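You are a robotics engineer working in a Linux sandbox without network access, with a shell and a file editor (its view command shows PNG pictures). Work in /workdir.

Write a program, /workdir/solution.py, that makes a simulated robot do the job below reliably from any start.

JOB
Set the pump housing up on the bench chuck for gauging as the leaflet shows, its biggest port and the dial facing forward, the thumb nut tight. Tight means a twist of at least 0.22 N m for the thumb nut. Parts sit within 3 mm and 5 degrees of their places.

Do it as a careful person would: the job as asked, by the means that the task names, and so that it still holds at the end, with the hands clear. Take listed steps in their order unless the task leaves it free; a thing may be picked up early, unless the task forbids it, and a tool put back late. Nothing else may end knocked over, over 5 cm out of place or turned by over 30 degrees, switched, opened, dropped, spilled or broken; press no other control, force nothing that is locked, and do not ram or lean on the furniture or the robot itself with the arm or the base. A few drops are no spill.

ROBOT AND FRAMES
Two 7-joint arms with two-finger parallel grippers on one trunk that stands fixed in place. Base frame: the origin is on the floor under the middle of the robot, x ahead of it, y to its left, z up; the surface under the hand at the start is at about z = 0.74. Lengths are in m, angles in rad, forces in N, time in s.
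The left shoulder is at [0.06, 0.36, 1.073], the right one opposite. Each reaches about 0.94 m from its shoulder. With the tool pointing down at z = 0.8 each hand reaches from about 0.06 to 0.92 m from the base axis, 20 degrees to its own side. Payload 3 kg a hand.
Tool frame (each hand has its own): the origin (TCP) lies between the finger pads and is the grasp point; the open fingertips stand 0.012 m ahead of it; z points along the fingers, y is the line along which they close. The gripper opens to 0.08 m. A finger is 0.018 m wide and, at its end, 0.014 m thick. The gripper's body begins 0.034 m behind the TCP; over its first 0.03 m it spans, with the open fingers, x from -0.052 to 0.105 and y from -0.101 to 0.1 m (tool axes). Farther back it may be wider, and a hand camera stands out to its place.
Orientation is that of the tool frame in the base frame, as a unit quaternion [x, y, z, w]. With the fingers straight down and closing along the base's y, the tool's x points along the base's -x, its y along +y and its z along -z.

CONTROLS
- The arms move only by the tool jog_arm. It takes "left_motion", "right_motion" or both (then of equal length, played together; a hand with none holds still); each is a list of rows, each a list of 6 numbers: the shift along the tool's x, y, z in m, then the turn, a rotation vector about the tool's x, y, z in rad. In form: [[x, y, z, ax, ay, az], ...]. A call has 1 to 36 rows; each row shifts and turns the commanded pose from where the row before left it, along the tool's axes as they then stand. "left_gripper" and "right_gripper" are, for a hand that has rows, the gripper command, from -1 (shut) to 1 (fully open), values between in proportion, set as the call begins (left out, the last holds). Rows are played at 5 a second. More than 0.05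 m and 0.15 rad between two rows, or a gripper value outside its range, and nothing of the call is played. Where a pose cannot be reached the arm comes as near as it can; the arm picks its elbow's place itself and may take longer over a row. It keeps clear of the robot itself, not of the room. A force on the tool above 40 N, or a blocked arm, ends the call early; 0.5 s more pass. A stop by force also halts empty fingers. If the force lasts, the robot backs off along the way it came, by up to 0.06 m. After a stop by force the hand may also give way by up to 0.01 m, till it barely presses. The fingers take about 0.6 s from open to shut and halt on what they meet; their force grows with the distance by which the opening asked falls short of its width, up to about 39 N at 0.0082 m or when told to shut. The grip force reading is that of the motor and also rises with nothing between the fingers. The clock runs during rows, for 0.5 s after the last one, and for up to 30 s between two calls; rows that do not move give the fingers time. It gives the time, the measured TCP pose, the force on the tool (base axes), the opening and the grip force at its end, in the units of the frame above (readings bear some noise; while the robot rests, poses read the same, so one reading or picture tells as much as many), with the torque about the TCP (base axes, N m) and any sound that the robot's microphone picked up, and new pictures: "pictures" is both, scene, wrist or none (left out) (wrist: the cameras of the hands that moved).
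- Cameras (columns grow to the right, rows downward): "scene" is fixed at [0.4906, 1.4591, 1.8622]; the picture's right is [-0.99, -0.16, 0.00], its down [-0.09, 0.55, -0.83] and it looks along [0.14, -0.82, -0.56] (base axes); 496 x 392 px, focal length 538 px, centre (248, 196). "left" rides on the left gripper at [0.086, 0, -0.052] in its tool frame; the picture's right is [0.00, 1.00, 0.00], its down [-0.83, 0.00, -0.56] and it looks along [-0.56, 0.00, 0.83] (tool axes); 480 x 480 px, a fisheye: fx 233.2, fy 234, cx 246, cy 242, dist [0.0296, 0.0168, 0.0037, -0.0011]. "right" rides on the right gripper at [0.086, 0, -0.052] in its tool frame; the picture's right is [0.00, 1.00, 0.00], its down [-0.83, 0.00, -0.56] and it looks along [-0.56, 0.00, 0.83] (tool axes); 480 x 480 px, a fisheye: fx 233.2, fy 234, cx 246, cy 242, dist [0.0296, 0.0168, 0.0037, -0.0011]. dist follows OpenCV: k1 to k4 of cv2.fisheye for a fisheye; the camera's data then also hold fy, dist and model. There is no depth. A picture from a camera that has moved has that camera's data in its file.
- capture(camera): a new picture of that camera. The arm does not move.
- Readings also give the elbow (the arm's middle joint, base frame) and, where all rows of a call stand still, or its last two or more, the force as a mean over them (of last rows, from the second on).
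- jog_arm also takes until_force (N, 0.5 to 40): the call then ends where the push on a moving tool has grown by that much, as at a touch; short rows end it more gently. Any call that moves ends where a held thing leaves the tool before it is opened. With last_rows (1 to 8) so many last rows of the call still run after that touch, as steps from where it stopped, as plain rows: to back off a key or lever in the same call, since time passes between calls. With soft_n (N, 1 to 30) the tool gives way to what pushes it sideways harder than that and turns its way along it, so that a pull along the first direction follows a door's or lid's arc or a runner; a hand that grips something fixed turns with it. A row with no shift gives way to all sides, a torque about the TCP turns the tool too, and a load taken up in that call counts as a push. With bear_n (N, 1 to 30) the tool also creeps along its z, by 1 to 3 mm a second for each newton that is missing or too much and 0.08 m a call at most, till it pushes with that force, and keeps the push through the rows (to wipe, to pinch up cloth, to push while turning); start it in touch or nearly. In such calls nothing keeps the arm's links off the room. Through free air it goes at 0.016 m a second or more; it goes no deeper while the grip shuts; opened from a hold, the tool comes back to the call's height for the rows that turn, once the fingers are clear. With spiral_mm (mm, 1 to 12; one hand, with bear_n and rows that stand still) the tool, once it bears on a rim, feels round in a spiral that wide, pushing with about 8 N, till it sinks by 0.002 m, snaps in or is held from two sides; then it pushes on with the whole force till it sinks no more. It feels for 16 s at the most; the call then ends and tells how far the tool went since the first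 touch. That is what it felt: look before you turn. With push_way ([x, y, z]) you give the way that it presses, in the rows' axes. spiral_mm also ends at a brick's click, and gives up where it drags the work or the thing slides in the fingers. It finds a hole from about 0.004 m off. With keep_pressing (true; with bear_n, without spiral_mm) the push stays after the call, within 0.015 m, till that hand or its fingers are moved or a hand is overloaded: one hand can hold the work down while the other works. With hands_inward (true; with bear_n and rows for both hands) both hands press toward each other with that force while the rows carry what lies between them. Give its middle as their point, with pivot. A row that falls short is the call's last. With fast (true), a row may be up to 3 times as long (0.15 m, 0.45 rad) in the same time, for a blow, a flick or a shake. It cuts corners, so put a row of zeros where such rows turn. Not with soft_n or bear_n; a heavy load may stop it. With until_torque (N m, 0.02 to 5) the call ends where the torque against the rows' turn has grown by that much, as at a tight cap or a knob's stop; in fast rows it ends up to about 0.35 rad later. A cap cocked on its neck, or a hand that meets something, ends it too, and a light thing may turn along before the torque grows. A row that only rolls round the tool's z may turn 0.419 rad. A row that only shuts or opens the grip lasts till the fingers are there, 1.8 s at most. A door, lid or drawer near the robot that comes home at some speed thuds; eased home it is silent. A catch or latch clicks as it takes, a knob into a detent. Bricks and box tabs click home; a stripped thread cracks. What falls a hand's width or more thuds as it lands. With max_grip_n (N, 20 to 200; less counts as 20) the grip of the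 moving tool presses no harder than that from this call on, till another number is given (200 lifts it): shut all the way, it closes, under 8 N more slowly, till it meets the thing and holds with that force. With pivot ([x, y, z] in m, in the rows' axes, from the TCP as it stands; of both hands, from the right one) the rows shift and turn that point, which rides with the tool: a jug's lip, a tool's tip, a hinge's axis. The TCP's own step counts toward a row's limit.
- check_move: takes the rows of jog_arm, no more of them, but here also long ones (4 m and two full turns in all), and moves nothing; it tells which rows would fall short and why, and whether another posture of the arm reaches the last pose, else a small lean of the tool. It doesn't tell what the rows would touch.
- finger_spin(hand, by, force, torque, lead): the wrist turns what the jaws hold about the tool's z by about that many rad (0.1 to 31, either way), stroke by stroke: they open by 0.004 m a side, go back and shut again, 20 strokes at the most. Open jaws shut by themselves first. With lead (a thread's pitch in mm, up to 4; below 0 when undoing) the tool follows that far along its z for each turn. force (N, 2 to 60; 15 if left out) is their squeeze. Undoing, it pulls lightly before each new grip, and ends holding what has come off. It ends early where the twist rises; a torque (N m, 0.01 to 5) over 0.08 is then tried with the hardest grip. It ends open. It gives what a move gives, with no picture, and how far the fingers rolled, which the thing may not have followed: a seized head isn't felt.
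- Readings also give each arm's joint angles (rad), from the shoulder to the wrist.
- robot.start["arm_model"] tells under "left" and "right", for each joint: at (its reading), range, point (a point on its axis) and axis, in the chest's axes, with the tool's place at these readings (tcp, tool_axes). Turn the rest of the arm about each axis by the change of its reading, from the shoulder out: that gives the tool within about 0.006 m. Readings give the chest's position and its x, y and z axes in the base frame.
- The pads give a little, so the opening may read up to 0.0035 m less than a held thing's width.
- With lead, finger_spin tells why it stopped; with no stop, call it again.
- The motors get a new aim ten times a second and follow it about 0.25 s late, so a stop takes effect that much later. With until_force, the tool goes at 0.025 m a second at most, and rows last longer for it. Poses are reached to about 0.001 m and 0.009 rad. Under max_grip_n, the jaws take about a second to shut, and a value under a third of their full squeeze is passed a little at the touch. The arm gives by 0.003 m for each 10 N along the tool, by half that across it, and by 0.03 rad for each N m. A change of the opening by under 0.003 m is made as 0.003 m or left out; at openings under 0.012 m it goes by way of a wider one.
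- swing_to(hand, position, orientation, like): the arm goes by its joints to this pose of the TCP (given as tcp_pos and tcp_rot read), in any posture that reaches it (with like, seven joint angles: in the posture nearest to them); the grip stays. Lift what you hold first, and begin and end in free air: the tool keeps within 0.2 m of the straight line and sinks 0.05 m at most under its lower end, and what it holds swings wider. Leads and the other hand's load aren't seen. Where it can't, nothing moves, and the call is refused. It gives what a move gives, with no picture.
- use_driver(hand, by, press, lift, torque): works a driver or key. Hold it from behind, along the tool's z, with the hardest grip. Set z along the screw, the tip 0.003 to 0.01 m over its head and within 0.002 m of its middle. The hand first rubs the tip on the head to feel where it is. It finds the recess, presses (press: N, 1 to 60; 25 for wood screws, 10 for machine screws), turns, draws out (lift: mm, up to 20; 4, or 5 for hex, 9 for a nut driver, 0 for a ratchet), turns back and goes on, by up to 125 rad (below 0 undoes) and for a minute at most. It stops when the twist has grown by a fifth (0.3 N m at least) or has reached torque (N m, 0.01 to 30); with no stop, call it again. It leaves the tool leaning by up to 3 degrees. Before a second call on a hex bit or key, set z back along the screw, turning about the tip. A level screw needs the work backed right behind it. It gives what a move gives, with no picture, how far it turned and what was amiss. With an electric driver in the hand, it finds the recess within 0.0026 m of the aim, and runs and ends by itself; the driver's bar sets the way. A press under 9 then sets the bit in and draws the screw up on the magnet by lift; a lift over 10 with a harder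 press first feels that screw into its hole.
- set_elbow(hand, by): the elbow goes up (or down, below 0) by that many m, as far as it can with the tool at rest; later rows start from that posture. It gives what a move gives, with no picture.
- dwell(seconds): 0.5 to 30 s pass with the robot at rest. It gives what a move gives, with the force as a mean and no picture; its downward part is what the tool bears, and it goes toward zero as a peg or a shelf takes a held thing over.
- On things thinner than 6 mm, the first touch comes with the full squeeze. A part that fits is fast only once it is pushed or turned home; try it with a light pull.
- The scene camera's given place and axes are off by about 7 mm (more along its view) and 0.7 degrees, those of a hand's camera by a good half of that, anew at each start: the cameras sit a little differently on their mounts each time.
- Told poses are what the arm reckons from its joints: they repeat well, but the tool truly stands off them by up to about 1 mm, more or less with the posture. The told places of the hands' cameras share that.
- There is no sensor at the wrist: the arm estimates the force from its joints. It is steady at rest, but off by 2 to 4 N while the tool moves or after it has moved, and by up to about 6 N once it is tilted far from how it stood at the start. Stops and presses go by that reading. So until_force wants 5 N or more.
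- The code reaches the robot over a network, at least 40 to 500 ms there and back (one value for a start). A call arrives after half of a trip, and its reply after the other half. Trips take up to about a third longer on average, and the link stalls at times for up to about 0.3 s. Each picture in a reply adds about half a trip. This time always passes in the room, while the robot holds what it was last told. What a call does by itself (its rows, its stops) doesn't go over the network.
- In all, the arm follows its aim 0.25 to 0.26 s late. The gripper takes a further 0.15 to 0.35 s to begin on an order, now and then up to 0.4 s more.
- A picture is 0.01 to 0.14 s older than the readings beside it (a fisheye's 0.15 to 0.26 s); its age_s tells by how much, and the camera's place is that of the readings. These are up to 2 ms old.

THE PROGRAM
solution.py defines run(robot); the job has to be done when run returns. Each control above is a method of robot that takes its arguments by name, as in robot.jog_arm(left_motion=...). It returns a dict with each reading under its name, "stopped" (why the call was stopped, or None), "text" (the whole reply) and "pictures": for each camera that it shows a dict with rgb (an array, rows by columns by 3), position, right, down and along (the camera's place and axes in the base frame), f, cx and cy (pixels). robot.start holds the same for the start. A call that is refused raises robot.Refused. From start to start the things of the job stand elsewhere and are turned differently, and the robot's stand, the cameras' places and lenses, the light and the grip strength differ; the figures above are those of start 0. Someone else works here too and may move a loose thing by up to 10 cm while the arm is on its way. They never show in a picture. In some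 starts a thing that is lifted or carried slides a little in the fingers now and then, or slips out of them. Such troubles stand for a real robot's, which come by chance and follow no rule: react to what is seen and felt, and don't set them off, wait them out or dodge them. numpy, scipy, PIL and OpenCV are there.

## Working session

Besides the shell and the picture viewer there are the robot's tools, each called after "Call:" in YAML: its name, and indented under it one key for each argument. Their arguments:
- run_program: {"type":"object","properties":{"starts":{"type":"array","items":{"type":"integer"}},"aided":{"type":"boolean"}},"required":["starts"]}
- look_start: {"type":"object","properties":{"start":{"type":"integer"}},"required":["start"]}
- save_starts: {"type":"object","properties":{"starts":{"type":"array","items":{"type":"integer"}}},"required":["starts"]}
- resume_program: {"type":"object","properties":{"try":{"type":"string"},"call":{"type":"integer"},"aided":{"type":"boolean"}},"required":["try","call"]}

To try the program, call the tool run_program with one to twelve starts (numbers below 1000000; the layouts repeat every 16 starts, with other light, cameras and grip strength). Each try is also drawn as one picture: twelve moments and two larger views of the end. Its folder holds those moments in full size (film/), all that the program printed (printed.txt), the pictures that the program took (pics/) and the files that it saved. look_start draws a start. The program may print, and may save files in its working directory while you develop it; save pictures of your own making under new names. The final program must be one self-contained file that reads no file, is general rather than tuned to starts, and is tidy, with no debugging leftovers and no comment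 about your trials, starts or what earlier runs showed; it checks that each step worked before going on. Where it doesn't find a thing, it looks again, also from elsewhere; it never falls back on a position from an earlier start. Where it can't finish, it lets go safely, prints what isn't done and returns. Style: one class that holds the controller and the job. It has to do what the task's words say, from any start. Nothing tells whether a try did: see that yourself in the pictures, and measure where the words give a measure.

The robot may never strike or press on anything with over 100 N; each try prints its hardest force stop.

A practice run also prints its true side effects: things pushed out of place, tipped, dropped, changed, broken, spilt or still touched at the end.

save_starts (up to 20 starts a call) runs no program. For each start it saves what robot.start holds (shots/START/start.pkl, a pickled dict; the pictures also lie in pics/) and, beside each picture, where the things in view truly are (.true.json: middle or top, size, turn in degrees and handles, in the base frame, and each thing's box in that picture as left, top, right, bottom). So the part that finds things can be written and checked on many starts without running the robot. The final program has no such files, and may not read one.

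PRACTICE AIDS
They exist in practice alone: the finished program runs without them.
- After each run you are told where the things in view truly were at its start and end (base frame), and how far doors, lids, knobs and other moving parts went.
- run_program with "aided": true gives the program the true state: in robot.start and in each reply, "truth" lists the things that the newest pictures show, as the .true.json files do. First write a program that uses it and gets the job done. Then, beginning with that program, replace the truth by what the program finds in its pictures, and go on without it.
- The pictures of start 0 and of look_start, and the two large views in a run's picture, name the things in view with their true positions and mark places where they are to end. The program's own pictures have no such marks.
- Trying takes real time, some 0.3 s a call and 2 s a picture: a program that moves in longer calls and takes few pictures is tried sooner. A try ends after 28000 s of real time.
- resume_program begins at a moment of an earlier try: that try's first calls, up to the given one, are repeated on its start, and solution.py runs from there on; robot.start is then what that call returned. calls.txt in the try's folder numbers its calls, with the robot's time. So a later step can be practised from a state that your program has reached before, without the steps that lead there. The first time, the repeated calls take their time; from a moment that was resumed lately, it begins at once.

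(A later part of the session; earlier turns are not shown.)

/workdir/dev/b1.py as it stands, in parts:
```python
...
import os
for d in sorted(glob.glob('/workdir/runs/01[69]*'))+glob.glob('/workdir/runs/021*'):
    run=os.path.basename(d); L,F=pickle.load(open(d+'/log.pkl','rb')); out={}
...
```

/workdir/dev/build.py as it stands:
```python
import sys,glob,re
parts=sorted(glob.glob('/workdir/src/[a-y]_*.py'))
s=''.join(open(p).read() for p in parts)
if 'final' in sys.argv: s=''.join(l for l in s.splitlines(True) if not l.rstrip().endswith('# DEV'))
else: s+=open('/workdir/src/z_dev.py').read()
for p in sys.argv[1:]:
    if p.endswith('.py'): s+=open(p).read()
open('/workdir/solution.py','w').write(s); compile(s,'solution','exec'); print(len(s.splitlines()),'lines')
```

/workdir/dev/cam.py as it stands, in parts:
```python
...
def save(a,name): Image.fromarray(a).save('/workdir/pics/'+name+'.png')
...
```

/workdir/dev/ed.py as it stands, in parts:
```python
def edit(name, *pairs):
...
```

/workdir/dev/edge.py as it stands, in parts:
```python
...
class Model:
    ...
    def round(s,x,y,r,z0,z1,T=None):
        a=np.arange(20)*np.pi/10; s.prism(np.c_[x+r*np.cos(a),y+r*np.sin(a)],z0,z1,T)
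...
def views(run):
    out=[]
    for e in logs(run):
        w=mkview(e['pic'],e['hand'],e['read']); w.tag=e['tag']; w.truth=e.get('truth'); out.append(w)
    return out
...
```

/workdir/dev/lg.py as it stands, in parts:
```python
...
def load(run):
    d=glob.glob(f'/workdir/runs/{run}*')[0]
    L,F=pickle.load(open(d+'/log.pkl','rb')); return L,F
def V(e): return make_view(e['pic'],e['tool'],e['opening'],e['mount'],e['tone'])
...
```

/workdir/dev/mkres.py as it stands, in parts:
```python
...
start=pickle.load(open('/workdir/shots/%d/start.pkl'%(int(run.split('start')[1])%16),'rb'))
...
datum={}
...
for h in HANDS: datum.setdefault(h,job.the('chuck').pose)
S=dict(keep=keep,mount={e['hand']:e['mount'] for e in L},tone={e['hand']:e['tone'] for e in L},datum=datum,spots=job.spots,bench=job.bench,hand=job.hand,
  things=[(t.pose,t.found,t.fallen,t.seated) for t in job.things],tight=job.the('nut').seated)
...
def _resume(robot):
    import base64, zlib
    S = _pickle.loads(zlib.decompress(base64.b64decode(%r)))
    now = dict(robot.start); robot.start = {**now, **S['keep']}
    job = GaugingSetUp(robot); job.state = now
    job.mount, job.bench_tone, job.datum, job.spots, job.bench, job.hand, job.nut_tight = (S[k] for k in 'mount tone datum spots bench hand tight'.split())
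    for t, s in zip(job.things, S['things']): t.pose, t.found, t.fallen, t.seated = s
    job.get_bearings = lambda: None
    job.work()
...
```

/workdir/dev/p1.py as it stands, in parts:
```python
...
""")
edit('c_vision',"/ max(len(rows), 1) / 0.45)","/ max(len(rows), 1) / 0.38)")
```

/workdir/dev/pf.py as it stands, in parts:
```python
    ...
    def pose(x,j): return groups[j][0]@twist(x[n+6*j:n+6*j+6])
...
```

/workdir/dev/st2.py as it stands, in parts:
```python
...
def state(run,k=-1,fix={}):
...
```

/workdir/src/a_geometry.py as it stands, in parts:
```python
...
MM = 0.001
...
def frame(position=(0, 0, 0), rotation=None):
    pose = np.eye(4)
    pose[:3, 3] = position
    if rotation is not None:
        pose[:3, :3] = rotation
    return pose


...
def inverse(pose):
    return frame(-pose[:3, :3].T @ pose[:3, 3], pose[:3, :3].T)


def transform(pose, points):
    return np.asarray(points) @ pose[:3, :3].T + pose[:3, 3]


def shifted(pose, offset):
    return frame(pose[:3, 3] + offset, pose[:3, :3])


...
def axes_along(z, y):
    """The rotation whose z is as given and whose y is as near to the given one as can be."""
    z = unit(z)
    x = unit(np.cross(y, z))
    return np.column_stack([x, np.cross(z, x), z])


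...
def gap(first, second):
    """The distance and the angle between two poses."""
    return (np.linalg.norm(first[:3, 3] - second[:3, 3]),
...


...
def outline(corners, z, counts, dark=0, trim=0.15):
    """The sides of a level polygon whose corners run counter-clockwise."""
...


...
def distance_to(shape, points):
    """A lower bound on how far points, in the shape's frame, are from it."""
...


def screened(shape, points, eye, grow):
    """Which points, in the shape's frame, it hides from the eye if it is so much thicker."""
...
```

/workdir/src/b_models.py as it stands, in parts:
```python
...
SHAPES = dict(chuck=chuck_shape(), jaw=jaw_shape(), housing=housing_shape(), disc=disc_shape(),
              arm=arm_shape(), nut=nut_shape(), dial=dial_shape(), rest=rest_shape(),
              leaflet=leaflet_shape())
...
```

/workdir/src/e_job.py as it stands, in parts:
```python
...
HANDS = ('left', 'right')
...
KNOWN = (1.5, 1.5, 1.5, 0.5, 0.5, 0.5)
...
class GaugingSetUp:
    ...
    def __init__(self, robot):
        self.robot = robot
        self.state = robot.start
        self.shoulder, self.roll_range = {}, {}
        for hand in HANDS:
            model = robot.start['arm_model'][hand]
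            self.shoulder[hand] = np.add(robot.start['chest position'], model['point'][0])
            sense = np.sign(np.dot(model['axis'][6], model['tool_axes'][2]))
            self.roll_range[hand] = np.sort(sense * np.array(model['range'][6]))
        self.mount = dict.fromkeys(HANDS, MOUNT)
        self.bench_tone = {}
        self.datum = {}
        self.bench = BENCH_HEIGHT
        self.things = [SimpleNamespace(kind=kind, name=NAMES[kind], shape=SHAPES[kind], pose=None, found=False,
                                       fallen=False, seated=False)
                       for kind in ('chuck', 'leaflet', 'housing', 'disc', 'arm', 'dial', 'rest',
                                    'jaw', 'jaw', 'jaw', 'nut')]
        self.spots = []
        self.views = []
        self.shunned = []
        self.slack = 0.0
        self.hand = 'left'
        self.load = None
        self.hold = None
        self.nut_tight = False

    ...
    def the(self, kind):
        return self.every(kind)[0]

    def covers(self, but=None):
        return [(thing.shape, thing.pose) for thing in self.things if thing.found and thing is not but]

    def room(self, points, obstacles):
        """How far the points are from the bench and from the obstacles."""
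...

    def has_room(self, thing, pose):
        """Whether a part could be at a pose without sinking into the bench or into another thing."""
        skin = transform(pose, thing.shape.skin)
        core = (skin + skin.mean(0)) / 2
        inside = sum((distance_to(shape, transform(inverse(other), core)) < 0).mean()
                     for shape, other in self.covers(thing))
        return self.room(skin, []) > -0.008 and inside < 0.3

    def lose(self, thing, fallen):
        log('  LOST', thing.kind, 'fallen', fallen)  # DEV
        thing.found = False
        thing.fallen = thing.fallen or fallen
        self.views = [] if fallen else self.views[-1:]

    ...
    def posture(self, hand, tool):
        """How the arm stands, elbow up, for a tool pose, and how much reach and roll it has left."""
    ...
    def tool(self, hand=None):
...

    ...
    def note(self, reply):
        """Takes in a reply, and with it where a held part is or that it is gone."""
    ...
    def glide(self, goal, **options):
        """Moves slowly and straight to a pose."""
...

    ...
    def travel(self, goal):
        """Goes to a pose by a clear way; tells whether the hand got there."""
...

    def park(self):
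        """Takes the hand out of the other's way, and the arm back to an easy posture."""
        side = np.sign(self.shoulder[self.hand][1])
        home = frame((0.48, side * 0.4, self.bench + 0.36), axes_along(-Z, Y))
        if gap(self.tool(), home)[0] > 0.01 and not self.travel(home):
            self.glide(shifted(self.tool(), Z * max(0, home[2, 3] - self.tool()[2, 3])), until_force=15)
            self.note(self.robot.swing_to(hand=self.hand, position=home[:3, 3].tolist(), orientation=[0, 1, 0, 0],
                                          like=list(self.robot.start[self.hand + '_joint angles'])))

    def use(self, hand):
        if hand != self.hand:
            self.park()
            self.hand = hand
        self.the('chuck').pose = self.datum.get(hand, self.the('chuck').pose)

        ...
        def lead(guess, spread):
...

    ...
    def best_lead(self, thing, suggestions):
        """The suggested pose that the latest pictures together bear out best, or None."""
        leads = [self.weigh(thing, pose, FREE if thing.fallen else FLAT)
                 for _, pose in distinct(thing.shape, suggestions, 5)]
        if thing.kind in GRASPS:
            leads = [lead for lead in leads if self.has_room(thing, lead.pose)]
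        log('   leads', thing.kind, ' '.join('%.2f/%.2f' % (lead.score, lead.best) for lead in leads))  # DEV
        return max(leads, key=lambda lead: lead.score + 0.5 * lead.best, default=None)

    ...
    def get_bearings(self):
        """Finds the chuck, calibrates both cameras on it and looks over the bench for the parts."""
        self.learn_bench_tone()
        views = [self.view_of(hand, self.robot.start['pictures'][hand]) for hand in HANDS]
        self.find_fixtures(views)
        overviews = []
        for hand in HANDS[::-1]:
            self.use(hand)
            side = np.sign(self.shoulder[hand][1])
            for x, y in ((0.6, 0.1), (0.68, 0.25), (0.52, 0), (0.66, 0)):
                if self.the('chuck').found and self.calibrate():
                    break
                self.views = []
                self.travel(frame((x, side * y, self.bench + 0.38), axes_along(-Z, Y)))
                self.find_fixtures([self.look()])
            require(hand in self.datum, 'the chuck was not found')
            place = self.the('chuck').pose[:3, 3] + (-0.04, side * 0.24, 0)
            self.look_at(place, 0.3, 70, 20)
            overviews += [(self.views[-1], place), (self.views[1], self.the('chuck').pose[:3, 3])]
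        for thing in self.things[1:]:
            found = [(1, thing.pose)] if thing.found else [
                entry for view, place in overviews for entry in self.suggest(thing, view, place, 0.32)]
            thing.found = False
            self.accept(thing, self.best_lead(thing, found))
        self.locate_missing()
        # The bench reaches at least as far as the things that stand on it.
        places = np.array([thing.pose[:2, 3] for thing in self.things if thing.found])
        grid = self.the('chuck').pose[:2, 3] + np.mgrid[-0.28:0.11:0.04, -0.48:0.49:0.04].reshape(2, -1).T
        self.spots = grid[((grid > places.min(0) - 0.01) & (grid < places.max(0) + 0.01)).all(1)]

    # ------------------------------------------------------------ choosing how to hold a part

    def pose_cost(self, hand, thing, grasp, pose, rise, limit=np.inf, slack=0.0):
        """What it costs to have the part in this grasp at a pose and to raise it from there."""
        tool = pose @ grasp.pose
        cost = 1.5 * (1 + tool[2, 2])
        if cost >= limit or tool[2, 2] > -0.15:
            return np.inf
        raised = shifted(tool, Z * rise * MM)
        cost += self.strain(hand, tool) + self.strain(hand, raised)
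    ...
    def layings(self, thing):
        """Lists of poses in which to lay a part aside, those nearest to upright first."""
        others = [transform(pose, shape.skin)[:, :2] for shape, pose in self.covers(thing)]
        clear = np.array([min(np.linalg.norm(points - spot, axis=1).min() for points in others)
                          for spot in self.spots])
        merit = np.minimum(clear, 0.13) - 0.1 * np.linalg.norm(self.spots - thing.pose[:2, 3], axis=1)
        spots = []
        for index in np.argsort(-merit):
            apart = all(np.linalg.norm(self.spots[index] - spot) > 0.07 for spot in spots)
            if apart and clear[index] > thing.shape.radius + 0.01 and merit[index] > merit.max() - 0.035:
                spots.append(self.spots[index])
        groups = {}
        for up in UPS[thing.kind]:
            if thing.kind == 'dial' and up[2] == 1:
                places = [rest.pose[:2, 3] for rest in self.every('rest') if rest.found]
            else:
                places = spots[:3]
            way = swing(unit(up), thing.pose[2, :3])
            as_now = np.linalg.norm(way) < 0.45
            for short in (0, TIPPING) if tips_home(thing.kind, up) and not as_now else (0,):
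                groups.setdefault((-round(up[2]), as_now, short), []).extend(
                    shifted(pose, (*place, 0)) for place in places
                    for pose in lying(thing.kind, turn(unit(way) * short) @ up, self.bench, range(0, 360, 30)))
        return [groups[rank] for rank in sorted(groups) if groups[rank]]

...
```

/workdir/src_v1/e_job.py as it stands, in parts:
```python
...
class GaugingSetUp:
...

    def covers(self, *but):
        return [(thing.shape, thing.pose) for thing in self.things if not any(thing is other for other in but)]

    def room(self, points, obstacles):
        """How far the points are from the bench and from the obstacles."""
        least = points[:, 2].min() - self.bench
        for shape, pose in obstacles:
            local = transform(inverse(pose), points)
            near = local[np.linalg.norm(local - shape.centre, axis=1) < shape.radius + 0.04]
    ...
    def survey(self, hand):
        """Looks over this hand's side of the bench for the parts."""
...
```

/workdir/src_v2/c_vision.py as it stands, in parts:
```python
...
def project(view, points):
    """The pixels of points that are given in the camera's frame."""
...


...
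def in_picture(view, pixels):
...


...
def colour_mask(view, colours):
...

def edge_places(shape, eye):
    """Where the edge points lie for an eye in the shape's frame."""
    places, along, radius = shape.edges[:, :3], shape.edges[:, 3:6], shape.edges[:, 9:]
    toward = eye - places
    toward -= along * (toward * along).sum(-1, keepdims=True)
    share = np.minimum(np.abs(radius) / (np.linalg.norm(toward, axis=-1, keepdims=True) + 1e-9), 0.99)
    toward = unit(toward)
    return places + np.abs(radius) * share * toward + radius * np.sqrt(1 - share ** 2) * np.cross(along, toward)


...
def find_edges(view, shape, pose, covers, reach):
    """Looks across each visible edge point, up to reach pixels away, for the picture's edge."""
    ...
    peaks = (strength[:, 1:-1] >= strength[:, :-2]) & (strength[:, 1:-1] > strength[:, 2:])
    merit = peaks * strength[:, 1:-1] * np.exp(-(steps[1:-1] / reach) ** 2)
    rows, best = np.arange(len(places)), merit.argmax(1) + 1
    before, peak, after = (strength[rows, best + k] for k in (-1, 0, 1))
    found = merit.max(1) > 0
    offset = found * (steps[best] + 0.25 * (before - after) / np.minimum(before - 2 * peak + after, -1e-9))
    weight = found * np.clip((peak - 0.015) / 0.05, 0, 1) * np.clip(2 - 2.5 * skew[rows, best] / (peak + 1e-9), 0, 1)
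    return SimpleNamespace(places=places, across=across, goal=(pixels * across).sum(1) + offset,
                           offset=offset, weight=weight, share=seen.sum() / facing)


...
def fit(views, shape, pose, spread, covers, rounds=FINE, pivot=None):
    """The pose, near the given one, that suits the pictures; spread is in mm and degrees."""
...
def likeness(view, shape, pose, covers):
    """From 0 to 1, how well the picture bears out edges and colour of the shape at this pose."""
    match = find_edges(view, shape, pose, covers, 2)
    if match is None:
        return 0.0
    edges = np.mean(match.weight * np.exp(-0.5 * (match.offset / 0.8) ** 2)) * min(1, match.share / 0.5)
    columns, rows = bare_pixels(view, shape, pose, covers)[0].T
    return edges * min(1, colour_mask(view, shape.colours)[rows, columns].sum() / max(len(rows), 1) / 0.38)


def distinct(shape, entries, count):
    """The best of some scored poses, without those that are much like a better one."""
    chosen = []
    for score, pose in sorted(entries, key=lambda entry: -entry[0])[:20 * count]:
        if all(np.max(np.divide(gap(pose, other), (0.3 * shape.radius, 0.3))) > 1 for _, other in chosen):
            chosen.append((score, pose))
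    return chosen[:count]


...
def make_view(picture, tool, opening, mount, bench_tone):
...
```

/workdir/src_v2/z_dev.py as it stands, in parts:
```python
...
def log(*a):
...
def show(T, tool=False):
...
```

```bash
cd /workdir/dev; cat > b2.py <<'E'
from lg import *
import os
def through(v,kind,P,e):
    C=[Q for k,Q in e['things'] if k=='chuck'][0]
    cov=[(SHAPES[k],Q) for k,Q in e['things'] if k!='chuck' and not (k==kind and gap(P,Q)[0]<0.012)]
    C=fit([v],SHAPES['chuck'],C,KNOWN,cov)
    m=find_edges(v,SHAPES['chuck'],C,cov,2)
    if m is None: return None
    back=inverse(P); hid=screened(SHAPES[kind],transform(back@C,m.places),transform(back,v.camera[:3,3]),-2*MM)
    q=m.weight*np.exp(-0.5*(m.offset/0.8)**2)
    if hid.sum()<5: return None
    return int(hid.sum()),round(q[hid].mean(),2),round(q[~hid].mean(),2)
L,F=load('021'); seen=[]
for e in L:
    for k,P in e['things']:
        if k in('housing','jaw') and np.linalg.norm(P[:2,3]-(0.76,0.0))<0.13 and not any(k==k2 and gap(P,Q)[0]<0.004 and gap(P,Q)[1]<0.3 for k2,Q,_ in seen): seen.append((k,P,L.index(e) if 0 else [i for i,x in enumerate(L) if x is e][0]))
for k,P,i in seen:
    print(k,show(P),P[2,2].round(1),i,[(round(likeness(V(L[j]),SHAPES[k],fit([V(L[j])],SHAPES[k],P,KNOWN,[]),[]),2),through(V(L[j]),k,P,L[j])) for j in range(i-3,i)])
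for run in ('019_start47','019_start51','019_start57'):
    L,F=load(run)
    for k in ('jaw','housing','arm'):
        r=[through(V(e),k,P,e) for e in L[20::2] for kk,P in e['things'] if kk==k and np.linalg.norm(P[:2,3]-(0.76,0.0))<0.1]
        r=np.array([x for x in r if x and x[0]>=10])
        if len(r): print(run,k,len(r),np.percentile(r[:,1],[10,50,90,100]),np.percentile(r[:,2],[10,50,90]))
E
python3 b2.py
```

```text
jaw (723 21 830 yaw 1) -1.0 37 [(0.0, None), (0.0, None), (np.float64(0.71), (8, np.float64(0.16), np.float64(0.62)))]
jaw (778 53 813 yaw -120) 1.0 48 [(0.0, None), (0.0, None), (np.float64(0.68), (17, np.float64(0.01), np.float64(0.73)))]
jaw (723 21 855 yaw -1) -1.0 53 [(0.0, None), (np.float64(0.33), (12, np.float64(0.92), np.float64(0.74))), (np.float64(0.17), None)]
jaw (779 -12 813 yaw 120) 1.0 73 [(0.0, None), (np.float64(0.72), (20, np.float64(0.09), np.float64(0.81))), (np.float64(0.74), (22, np.float64(0.08), np.float64(0.86)))]
housing (778 -38 870 yaw -88) 0.1 83 [(np.float64(0.1), (48, np.float64(0.93), np.float64(0.85))), (np.float64(0.68), (146, np.float64(0.86), np.float64(0.85))), (np.float64(0.09), (36, np.float64(0.83), np.float64(0.82)))]
jaw (776 -109 763 yaw -29) 0.1 103 [(np.float64(0.4), (6, np.float64(0.81), np.float64(0.78))), (np.float64(0.17), None), (np.float64(0.1), None)]
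housing (775 43 853 yaw 18) 0.1 110 [(np.float64(0.59), (95, np.float64(0.76), np.float64(0.77))), (np.float64(0.07), (108, np.float64(0.88), np.float64(0.8))), (np.float64(0.69), (113, np.float64(0.88), np.float64(0.92)))]
jaw (723 19 836 yaw -0) 1.0 149 [(0.0, None), (0.0, None), (0.0, None)]
jaw (723 20 827 yaw -0) 1.0 150 [(0.0, None), (0.0, None), (np.float64(0.11), (13, np.float64(0.0), np.float64(0.8)))]
jaw (723 20 813 yaw 0) 1.0 151 [(0.0, None), (np.float64(0.12), (5, np.float64(0.97), np.float64(0.85))), (np.float64(0.12), None)]
housing (761 19 852 yaw -1) 1.0 194 [(0.0, None), (0.0, None), (0.0, None)]
019_start47 jaw 24 [0.003 0.1   0.26  0.3  ] [0.65  0.705 0.83 ]
019_start47 housing 10 [0.027 0.11  0.215 0.35 ] [0.749 0.775 0.821]
019_start47 arm 7 [0.016 0.05  0.266 0.29 ] [0.716 0.78  0.83 ]
019_start51 jaw 14 [0.    0.04  0.159 0.33 ] [0.616 0.75  0.837]
019_start51 housing 9 [0.068 0.09  0.156 0.18 ] [0.738 0.76  0.774]
019_start51 arm 5 [0.042 0.07  0.14  0.18 ] [0.744 0.78  0.816]
019_start57 jaw 10 [0.    0.025 0.267 0.33 ] [0.69  0.795 0.811]
019_start57 housing 10 [0.038 0.08  0.12  0.12 ] [0.778 0.805 0.841]
019_start57 arm 5 [0.    0.01  0.136 0.22 ] [0.77 0.77 0.88]
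```

```bash
cd /workdir/dev; cat > b3.py <<'E'
from lg import *
import os
def bench_outline(views, height):
    points = np.stack(np.meshgrid(np.arange(0.2, 1.2, 0.01), np.arange(-0.9, 0.9, 0.01), height), -1)[:, :, 0]
    votes = np.zeros(points.shape[:2])
    for view in views:
        pixels = project(view, transform(inverse(view.camera), points))
        seen = in_picture(view, pixels)
        columns, rows = pixels[seen].astype(int).T
        votes[seen] += colour_mask(view, ['bench'])[rows, columns]
    patches = cv2.connectedComponents(cv2.morphologyEx((votes > 1).astype(np.uint8), cv2.MORPH_OPEN, np.ones((5, 5))))[1]
    top = patches == np.bincount(patches[patches > 0]).argmax()
    return ConvexHull(points[top][:, :2]).equations, votes
ims=[]
for d in sorted(glob.glob('/workdir/runs/01[69]*'))+glob.glob('/workdir/runs/021*'):
    run=os.path.basename(d); L,F=pickle.load(open(d+'/log.pkl','rb'))
    mounts={e['hand']:e['mount'] for e in L}
    vs=[make_view(e['pic'],e['tool'],e['opening'],mounts[e['hand']],e['tone']) for e in L[:14]]
    t0=time.time(); eq,votes=bench_outline(vs,0.74)
    inl=lambda p:-(np.array(p)@eq[:,:2].T+eq[:,2]).max(-1)
    print(run[4:],[round(0.6-inl((0.6,y)),3) for y in (-0.4,-0.2,0,0.2,0.4)],round(-0.6-inl((0.8,-0.6)),2),round(0.6+inl((0.8,0.6)),2),round(time.time()-t0,1))
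    ims.append(np.repeat((np.minimum(votes,5)*50).astype(np.uint8)[...,None],3,2))
from PIL import Image
Image.fromarray(np.vstack([np.hstack(ims[k:k+12]) for k in (0,12)])).save('/workdir/pics/a.png')
E
python3 b3.py
```

```text
start34 [np.float64(0.51), np.float64(0.51), np.float64(0.51), np.float64(0.51), np.float64(0.51)] -0.68 0.67 0.5
start36 [np.float64(0.511), np.float64(0.51), np.float64(0.51), np.float64(0.51), np.float64(0.51)] -0.66 0.72 0.5
start37 [np.float64(0.512), np.float64(0.51), np.float64(0.51), np.float64(0.51), np.float64(0.51)] -0.67 0.65 0.5
start38 [np.float64(0.51), np.float64(0.51), np.float64(0.51), np.float64(0.51), np.float64(0.513)] -0.67 0.72 0.5
start39 [np.float64(0.512), np.float64(0.51), np.float64(0.51), np.float64(0.51), np.float64(0.511)] -0.67 0.72 0.5
start40 [np.float64(0.51), np.float64(0.51), np.float64(0.51), np.float64(0.51), np.float64(0.51)] -0.68 0.71 0.5
start41 [np.float64(0.513), np.float64(0.51), np.float64(0.51), np.float64(0.51), np.float64(0.51)] -0.67 0.61 0.5
start42 [np.float64(0.51), np.float64(0.51), np.float64(0.51), np.float64(0.51), np.float64(0.51)] -0.68 0.71 0.5
start43 [np.float64(0.51), np.float64(0.51), np.float64(0.51), np.float64(0.51), np.float64(0.51)] -0.68 0.72 0.5
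start44 [np.float64(0.51), np.float64(0.51), np.float64(0.51), np.float64(0.51), np.float64(0.51)] -0.67 0.62 0.5
start45 [np.float64(0.511), np.float64(0.51), np.float64(0.51), np.float64(0.51), np.float64(0.51)] -0.68 0.72 0.6
start56 [np.float64(0.51), np.float64(0.51), np.float64(0.51), np.float64(0.51), np.float64(0.51)] -0.68 0.72 0.5
start38 [np.float64(0.512), np.float64(0.51), np.float64(0.51), np.float64(0.51), np.float64(0.51)] -0.66 0.71 0.5
start46 [np.float64(0.51), np.float64(0.51), np.float64(0.51), np.float64(0.51), np.float64(0.515)] -0.67 0.65 0.5
start47 [np.float64(0.51), np.float64(0.51), np.float64(0.51), np.float64(0.51), np.float64(0.51)] -0.67 0.65 0.5
start48 [np.float64(0.51), np.float64(0.51), np.float64(0.51), np.float64(0.51), np.float64(0.51)] -0.68 0.69 0.5
start49 [np.float64(0.514), np.float64(0.51), np.float64(0.51), np.float64(0.515), np.float64(0.527)] -0.65 0.69 0.5
start50 [np.float64(0.511), np.float64(0.51), np.float64(0.51), np.float64(0.51), np.float64(0.51)] -0.68 0.64 0.5
start51 [np.float64(0.51), np.float64(0.51), np.float64(0.51), np.float64(0.51), np.float64(0.51)] -0.68 0.71 0.5
start52 [np.float64(0.512), np.float64(0.51), np.float64(0.51), np.float64(0.513), np.float64(0.517)] -0.67 0.64 0.5
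start53 [np.float64(0.51), np.float64(0.51), np.float64(0.51), np.float64(0.51), np.float64(0.51)] -0.67 0.66 0.5
start54 [np.float64(0.51), np.float64(0.51), np.float64(0.51), np.float64(0.51), np.float64(0.51)] -0.67 0.72 0.5
start55 [np.float64(0.51), np.float64(0.51), np.float64(0.51), np.float64(0.51), np.float64(0.51)] -0.68 0.69 0.5
start57 [np.float64(0.51), np.float64(0.51), np.float64(0.51), np.float64(0.512), np.float64(0.516)] -0.66 0.6 0.5
start8 [np.float64(0.51), np.float64(0.51), np.float64(0.51), np.float64(0.51), np.float64(0.514)] -0.67 0.72 0.5
```

View /workdir/pics/a.png

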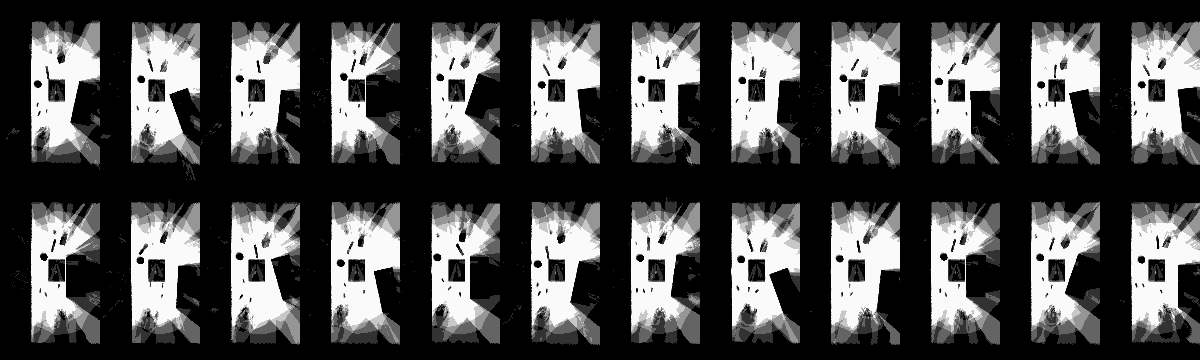

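```bash
cd /workdir; rm -rf src_v3; cp -r src src_v3; cat dev/ed.py; cd dev; cat > p7.py <<'E'
from ed import edit
edit('c_vision',
'''def edge_places(shape, eye):''',
'''def bench_outline(views, height):
    """The sides of the bench top, from where the pictures show its colour."""
    points = np.stack(np.meshgrid(np.arange(0.2, 1.2, 0.01), np.arange(-0.9, 0.9, 0.01), height), -1)[:, :, 0]
    votes = np.zeros(points.shape[:2])
    for view in views:
        pixels = project(view, transform(inverse(view.camera), points))
        seen = in_picture(view, pixels)
        columns, rows = pixels[seen].astype(int).T
        votes[seen] += colour_mask(view, ['bench'])[rows, columns]
    plain = cv2.morphologyEx((votes > 1).astype(np.uint8), cv2.MORPH_OPEN, np.ones((5, 5)))
    patches = cv2.connectedComponents(plain)[1]
    return ConvexHull(points[patches == np.bincount(patches[patches > 0]).argmax()][:, :2]).equations


def edge_places(shape, eye):''',
'''                           offset=offset, weight=weight, share=seen.sum() / facing)''',
'''                           weight=weight, agreement=weight * np.exp(-0.5 * (offset / 0.8) ** 2),
                           share=seen.sum() / facing)''',
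'''    edges = np.mean(match.weight * np.exp(-0.5 * (match.offset / 0.8) ** 2)) * min(1, match.share / 0.5)''',
'''    edges = match.agreement.mean() * min(1, match.share / 0.5)''',
'''def distinct(shape, entries, count):''',
'''def shows_through(view, shape, pose, behind, covers):
    """Whether the picture shows edges of a thing behind that the shape would hide at this pose."""
    match = find_edges(view, behind.shape, behind.pose, covers, 2)
    if match is None:
        return False
    back = inverse(pose)
    hidden = screened(shape, transform(back @ behind.pose, match.places), transform(back, view.camera[:3, 3]), -2 * MM)
    return hidden.sum() > 4 and match.agreement[hidden].mean() > 0.6


def distinct(shape, entries, count):''')
edit('e_job',
'''        self.spots = []
''','''        self.outline = None
''',
'''    def covers(self, but=None):
        return [(thing.shape, thing.pose) for thing in self.things if thing.found and thing is not but]
''','''    def covers(self, *but):
        return [(thing.shape, thing.pose) for thing in self.things
                if thing.found and not any(thing is other for other in but)]

    def inland(self, places):
        """How far places lie inside the edge of the bench."""
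        return -(places[..., :2] @ self.outline[:, :2].T + self.outline[:, 2]).max(-1)
''',
('''    def has_room(self, thing, pose):''','''    def lose(self, thing, fallen):'''),
'''    def plausible(self, thing, pose):
        """Whether a part could be at a pose: over the bench, not inside anything and not seen through."""
        chuck = self.the('chuck')
        skin = transform(pose, thing.shape.skin)
        core = (skin + skin.mean(0)) / 2
        inside = sum((distance_to(shape, transform(inverse(other), core)) < 0).mean()
                     for shape, other in self.covers(thing))
        return (self.inland(skin.mean(0)) > -0.03 and inside < 0.3
                and self.room(skin, [(chuck.shape, chuck.pose)]) > -0.008
                and not any(shows_through(view, thing.shape, pose, chuck, self.covers(thing, chuck))
                            for view in self.views[-3:]))

''',
'self.has_room(thing, lead.pose)','self.plausible(thing, lead.pose)',
('''    def park(self):''','''        self.the('chuck').pose = self.datum.get'''),
'''    def wound_up(self):
        """Whether the shoulder has drifted into a twisted posture."""
        angles = self.state[self.hand + '_joint angles']
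        return max(abs(angles[0]), abs(angles[2])) > 0.9

    def park(self):
        """Takes the hand out of the other's way, and the arm back to an easy posture."""
        side = np.sign(self.shoulder[self.hand][1])
        home = frame((0.48, side * 0.4, self.bench + 0.36), axes_along(-Z, Y))
        if (gap(self.tool(), home)[0] > 0.01 and not self.travel(home)) or self.wound_up():
            self.glide(shifted(self.tool(), Z * max(0, home[2, 3] - self.tool()[2, 3])), until_force=15)
            self.note(self.robot.swing_to(hand=self.hand, position=home[:3, 3].tolist(), orientation=[0, 1, 0, 0],
                                          like=list(self.robot.start[self.hand + '_joint angles'])))
            log('   SWUNG', self.hand, self.state[self.hand + '_joint angles'])  # DEV

    def use(self, hand):
        if hand != self.hand or self.wound_up():
            self.park()
            self.hand = hand
''',
'''        overviews = []
        for hand in HANDS[::-1]:''','''        surveys, overviews = [], []
        for hand in HANDS[::-1]:''',
'''            overviews += [(self.views[-1], place), (self.views[1], self.the('chuck').pose[:3, 3])]
''','''            survey = self.views[-7:]
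            surveys += survey
            overviews += [(survey[-1], place), (survey[1], self.the('chuck').pose[:3, 3])]
        self.outline = bench_outline(surveys, self.bench)
''',
('''        # The bench reaches at least''','''
    # ------------------------------------------------------------ choosing how'''),'',
('''        others = [transform(pose, shape.skin)[:, :2]''','''        groups = {}
'''),
'''        grid = self.the('chuck').pose[:2, 3] + np.mgrid[-0.28:0.11:0.04, -0.48:0.49:0.04].reshape(2, -1).T
        others = [transform(pose, shape.skin)[:, :2] for shape, pose in self.covers(thing)]
        clear = np.minimum(self.inland(grid), [min(np.linalg.norm(points - spot, axis=1).min() for points in others)
                                               for spot in grid])
        merit = np.minimum(clear, 0.13) - 0.1 * np.linalg.norm(grid - thing.pose[:2, 3], axis=1)
        spots = []
        for index in np.argsort(-merit):
            apart = all(np.linalg.norm(grid[index] - spot) > 0.07 for spot in spots)
            if apart and clear[index] > thing.shape.radius + 0.01 and merit[index] > merit.max() - 0.035:
                spots.append(grid[index])
''')
E
python3 p7.py; sed -i 's/^    places = np.array(\[thing.pose.*$/    job.outline=OUTLINE/; /^    grid = job.the/d; /^    job.spots = grid/d' t3.py; sed -i 's/^OUT=\[\]/OUT=[]; OUTLINE=np.array([[-1,0,0.51],[1,0,-1.2],[0,1,-0.7],[0,-1,-0.68]])/' t3.py; sed -i 's/^    places=np.array(\[P.*$/    job.outline=OUTLINE/; /^    grid = job.the/d; /^    job.spots = grid/d' st2.py; sed -i 's/spots=job.spots/outline=job.outline/; s/job.spots, job.bench/job.outline, job.bench/; s/datum spots bench/datum outline bench/' mkres.py; python3 build.py; grep -n "def layings" -A32 ../src/e_job.py | head -20; grep -n "def use"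 -A6 ../src/e_job.py; grep -n "locate_missing()" -B1 -A4 ../src/e_job.py | head -20
```

```text
def edit(name, *pairs):
    p=f'/workdir/src/{name}.py'; s=open(p).read()
    for old,new in zip(pairs[::2],pairs[1::2]):
        if isinstance(old,tuple):
            assert s.count(old[0])==1,(old[0],s.count(old[0])); i=s.index(old[0]); j=s.index(old[1],i); s=s[:i]+new+s[j:]
        else:
            assert s.count(old)==1,(old,s.count(old)); s=s.replace(old,new)
    open(p,'w').write(s)
1764 lines
607:    def layings(self, thing):
608-        """Lists of poses in which to lay a part aside, those nearest to upright first."""
609-        grid = self.the('chuck').pose[:2, 3] + np.mgrid[-0.28:0.11:0.04, -0.48:0.49:0.04].reshape(2, -1).T
610-        others = [transform(pose, shape.skin)[:, :2] for shape, pose in self.covers(thing)]
611-        clear = np.minimum(self.inland(grid), [min(np.linalg.norm(points - spot, axis=1).min() for points in others)
612-                                               for spot in grid])
613-        merit = np.minimum(clear, 0.13) - 0.1 * np.linalg.norm(grid - thing.pose[:2, 3], axis=1)
614-        spots = []
615-        for index in np.argsort(-merit):
616-            apart = all(np.linalg.norm(grid[index] - spot) > 0.07 for spot in spots)
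617-            if apart and clear[index] > thing.shape.radius + 0.01 and merit[index] > merit.max() - 0.035:
618-                spots.append(grid[index])
619-        groups = {}
620-        for up in UPS[thing.kind]:
621-            if thing.kind == 'dial' and up[2] == 1:
622-                places = [rest.pose[:2, 3] for rest in self.every('rest') if rest.found]
623-            else:
624-                places = spots[:3]
625-            way = swing(unit(up), thing.pose[2, :3])
626-            as_now = np.linalg.norm(way) < 0.45
314:    def use(self, hand):
315-        if hand != self.hand or self.wound_up():
316-            self.park()
317-            self.hand = hand
318-        self.the('chuck').pose = self.datum.get(hand, self.the('chuck').pose)
319-
320-    def hand_for(self, place):
552-            self.accept(thing, self.best_lead(thing, found))
553:        self.locate_missing()
554-
555-    # ------------------------------------------------------------ choosing how to hold a part
556-
557-    def pose_cost(self, hand, thing, grasp, pose, rise, limit=np.inf, slack=0.0):
--
903-                    self.set_aside()
904:                self.locate_missing()
905-                kind = self.next_kind()
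906-                if kind is None:
907-                    return
908-                self.handle(kind)
```

```bash
cd /workdir; grep -n -B6 -A3 "t 1870.1" runs/021*/log.txt | cut -c1-150; grep -nE " 186[0-9]\.[0-9] s| 187[0-9]\.[0-9] s" runs/021*/calls.txt; cd dev; python3 t3.py 0 16 p | cut -c1-200
```

```text
386-  hover [0.43 -0.46 -0.32 | 0.2 -0.2 -0.2]
387-  down [-0.10 0.09 -0.00 | -0.2 0.2 0.1] [-1.0, 1.2, 5.8]
388-  press {} [-0.10 0.12 -0.00 | -0.1 0.2 0.2] [-1.5, 2.4, 9.6]
389-      view 151 call 392
390-  released 0.79 0.0 (722.2 20.1 812.3 yaw 0.4 up[1.3 0.4 1.00])
391-  judge jaw True [-0.94 -0.09 -0.97 | -0.4 1.3 0.4] truth [0.73, 0.02, 0.827] yaw -179.0 tilt 0 d [-0.6  0.3 -0.8]
392:PLAN housing left False 2.45 pick (0.506 0.532 0.818 cam 137 z[0.55 -0.53]) place (0.594 0.171 0.851 cam -168 z[-0.64 0.19]) t 1870.1
393-      view 152 call 395
394- approach 0.63 (542.2 497.9 828.1 yaw 122.0 up[-0.1 0.1 -1.00]) truth [0.543, 0.495, 0.784] yaw -135.0 tilt 180 d [-2.3  0.5  0.1]
395-      view 153 call 397
502:502 1860.1 s jog_arm
503:503 1860.3 s capture
504:504 1861.4 s jog_arm
505:505 1861.5 s capture
506:506 1862.7 s jog_arm
507:507 1864.0 s jog_arm
508:508 1865.9 s jog_arm
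509:509 1868.6 s jog_arm
510:510 1870.1 s jog_arm
511:511 1870.3 s capture
512:512 1872.7 s jog_arm
513:513 1879.3 s jog_arm
514:514 1879.5 s capture
0 chuck 0.8 (754 19 743 yaw -0) leaflet 0.92 (974 210 740 yaw -12) | jaw l 0.5 | jaw l 1.1 | jaw l 1.8 | hou l 1.0 | dis r 0.6 | arm r 1.2 | nut r 0.4 | dia r 0.9 9s
1 chuck 0.86 (759 19 738 yaw 0) leaflet 0.92 (894 69 740 yaw 0) | jaw l 0.5 | jaw l 1.0 | jaw l 2.2 INDIRECT | hou l 1.1 | dis r 0.6 | arm r 1.3 | nut r 0.9 | dia r 0.9 10s
2 chuck 0.8 (760 15 742 yaw -0) leaflet 0.92 (943 107 740 yaw 13) | jaw l 0.5 | jaw l 0.9 | jaw l 1.5 | hou l 1.1 | dis r 0.6 | arm r 0.7 | nut r 0.4 | dia r 0.7 8s
3 chuck 0.82 (751 10 740 yaw 0) leaflet 0.91 (921 38 740 yaw 8) | jaw l 0.5 | jaw l 0.6 | jaw l 0.9 | hou l 0.5 | dis r 0.6 | arm r 2.1 | nut r 0.9 | dia r 1.1 8s
4 chuck 0.8 (762 24 741 yaw -0) leaflet 0.88 (961 229 741 yaw -19) | jaw l 0.5 | jaw l 0.7 | jaw l 1.4 | hou l 0.6 | dis r 0.6 | arm r 0.7 | nut r 0.4 | dia r 0.7 6s
5 chuck 0.8 (759 19 742 yaw 0) leaflet 0.87 (979 196 740 yaw 5) | jaw l 0.6 | jaw l 0.8 | jaw l 0.9 | hou l 0.5 | dis r 0.6 | arm r 2.3 | nut r 0.5 | dia r 0.5 7s
6 chuck 0.82 (758 17 737 yaw 0) leaflet 0.91 (860 54 740 yaw 1) | jaw l 0.5 | jaw l 0.9 | jaw l 1.5 | hou l 0.6 | dis r 0.6 | arm r 1.6 | nut r 0.4 | dia r 1.0 8s
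7 chuck 0.83 (753 26 742 yaw 0) leaflet 0.88 (905 37 740 yaw 19) | jaw l 0.6 | jaw l 1.1 | jaw l 2.0 INDIRECT | hou l 0.6 | dis r 0.6 | arm r 2.1 | nut r 1.0 | dia r 0.5 10s
8 chuck 0.81 (756 17 739 yaw -0) leaflet 0.92 (992 194 740 yaw -7) | jaw l 0.7 | jaw l 0.9 | jaw l 1.7 | hou l 0.6 | dis l 0.6 | arm r 0.9 | nut r 0.4 | dia r 1.0 9s
9 chuck 0.81 (761 12 737 yaw -0) leaflet 0.89 (975 145 740 yaw -0) | jaw l 0.5 | jaw l 0.7 | jaw l 1.0 | hou l 0.6 | dis r 0.6 | arm r 2.1 | nut r 0.7 | dia r 0.9 8s
10 chuck 0.78 (762 22 737 yaw 0) leaflet 0.94 (974 113 741 yaw 4) | jaw l 0.5 | jaw l 0.7 | jaw l 0.9 | hou l 0.5 | dis r 0.6 | arm r 0.6 | nut r 0.4 | dia r 2.0 7s
11 chuck 0.81 (764 17 738 yaw -0) leaflet 0.95 (962 156 740 yaw 6) | jaw l 0.5 | jaw l 0.6 | jaw l 2.4 INDIRECT | hou l 0.6 | dis r 0.6 | arm r 1.2 | nut r 0.5 | dia r 1.6 10s
12 chuck 0.83 (764 11 733 yaw -0) leaflet 0.87 (902 214 740 yaw -2) | jaw l 0.8 | jaw l 0.9 | jaw l 1.9 INDIRECT | hou l 0.6 | dis r 0.6 | arm r 0.6 | nut r 0.7 | dia r 1.0 7s
13 chuck 0.81 (763 17 736 yaw -1) leaflet 0.94 (932 226 740 yaw -13) | jaw l 0.6 | jaw l 0.6 | jaw l 1.3 | hou l 0.6 | dis r 0.6 | arm r 2.1 | nut r 0.4 | dia r 0.6 8s
14 chuck 0.79 (758 18 740 yaw -1) leaflet 0.92 (967 158 740 yaw 2) | jaw l 0.6 | jaw l 1.1 | jaw l 2.2 | hou l 0.6 | dis r 0.6 | arm r 0.6 | nut r 0.4 | dia r 1.1 8s
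15 chuck 0.77 (758 21 739 yaw 0) leaflet 0.92 (955 91 740 yaw -17) | jaw l 1.1 | jaw l 1.6 | jaw l 1.4 INDIRECT | hou l 0.7 | dis r 0.6 | arm r 2.2 | nut r 0.6 | dia r 0.5 11s
```

```bash
cd /workdir/dev; python3 mkres.py 021_start8 151 "
for t in job.every('jaw'): t.seated=False
for t,s in zip(job.every('jaw'),job.seats('jaw')): t.pose=s; t.seated=t.found=True
print([(t.kind,show(t.pose)) for t in job.things])"
```

```text
1775 lines
[('chuck', '(760 20 740 yaw -0)'), ('leaflet', '(991 197 744 yaw -7)'), ('housing', '(542 498 828 yaw 122)'), ('disc', '(617 -54 739 yaw -0)'), ('arm', '(637 -240 739 yaw 61)'), ('dial', '(810 -247 823 yaw 35)'), ('rest', '(810 -248 740 yaw -145)'), ('jaw', '(779 -12 813 yaw 120)'), ('jaw', '(779 52 813 yaw -120)'), ('jaw', '(723 20 813 yaw -0)'), ('nut', '(685 -299 739 yaw 0)')]
[('jaw', True, True), ('jaw', True, True), ('jaw', True, True)]
```

Call:
resume_program:
  try: "021_start8"
  call: 510
  aided: true

```text
start 8: the program ran to its end; ended at 3078 s after 281 calls; force stops 3, the hardest at 40 N; side effects: none; picture: runs/022_start8/film.png
truly, at the start (base frame, m): top jaw middle [0.559, 0.214, 0.754], turned -67.0 degrees; top jaw middle [0.551, 0.127, 0.754], turned -98.0 degrees; top jaw middle [0.667, 0.231, 0.754], turned -69.0 degrees; pump housing middle [0.766, 0.37, 0.784], turned -106.0 degrees; setting disc middle [0.617, -0.054, 0.775], turned -98.0 degrees; gauge arm middle [0.662, -0.198, 0.747], turned -119.0 degrees; dial gauge middle [0.81, -0.248, 0.802], turned -55.0 degrees; thumb nut middle [0.686, -0.3, 0.754], turned -104.0 degrees
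truly, at the end (base frame, m): top jaw middle [0.553, 0.172, 0.75], turned 171.0 degrees; top jaw middle [0.775, 0.046, 0.827], turned 62.0 degrees; pump housing middle [0.767, 0.018, 0.874], turned -63.0 degrees; setting disc middle [0.617, -0.054, 0.775], turned -98.0 degrees; gauge arm middle [0.662, -0.198, 0.747], turned -119.0 degrees; dial gauge middle [0.81, -0.248, 0.802], turned -55.0 degrees; thumb nut middle [0.686, -0.3, 0.754], turned -104.0 degrees
Setback: the hand did not get to the pump housing.
Setback: the pump housing slipped out of the fingers.
Setback: the pump housing slipped out of the fingers.
Setback: the pump housing slipped out of the fingers.
Stopped: the pump housing could not be fitted.
Not in place: pump housing, setting disc, gauge arm, dial gauge, thumb nut.
real s 2729 cpu 677 views 98
```

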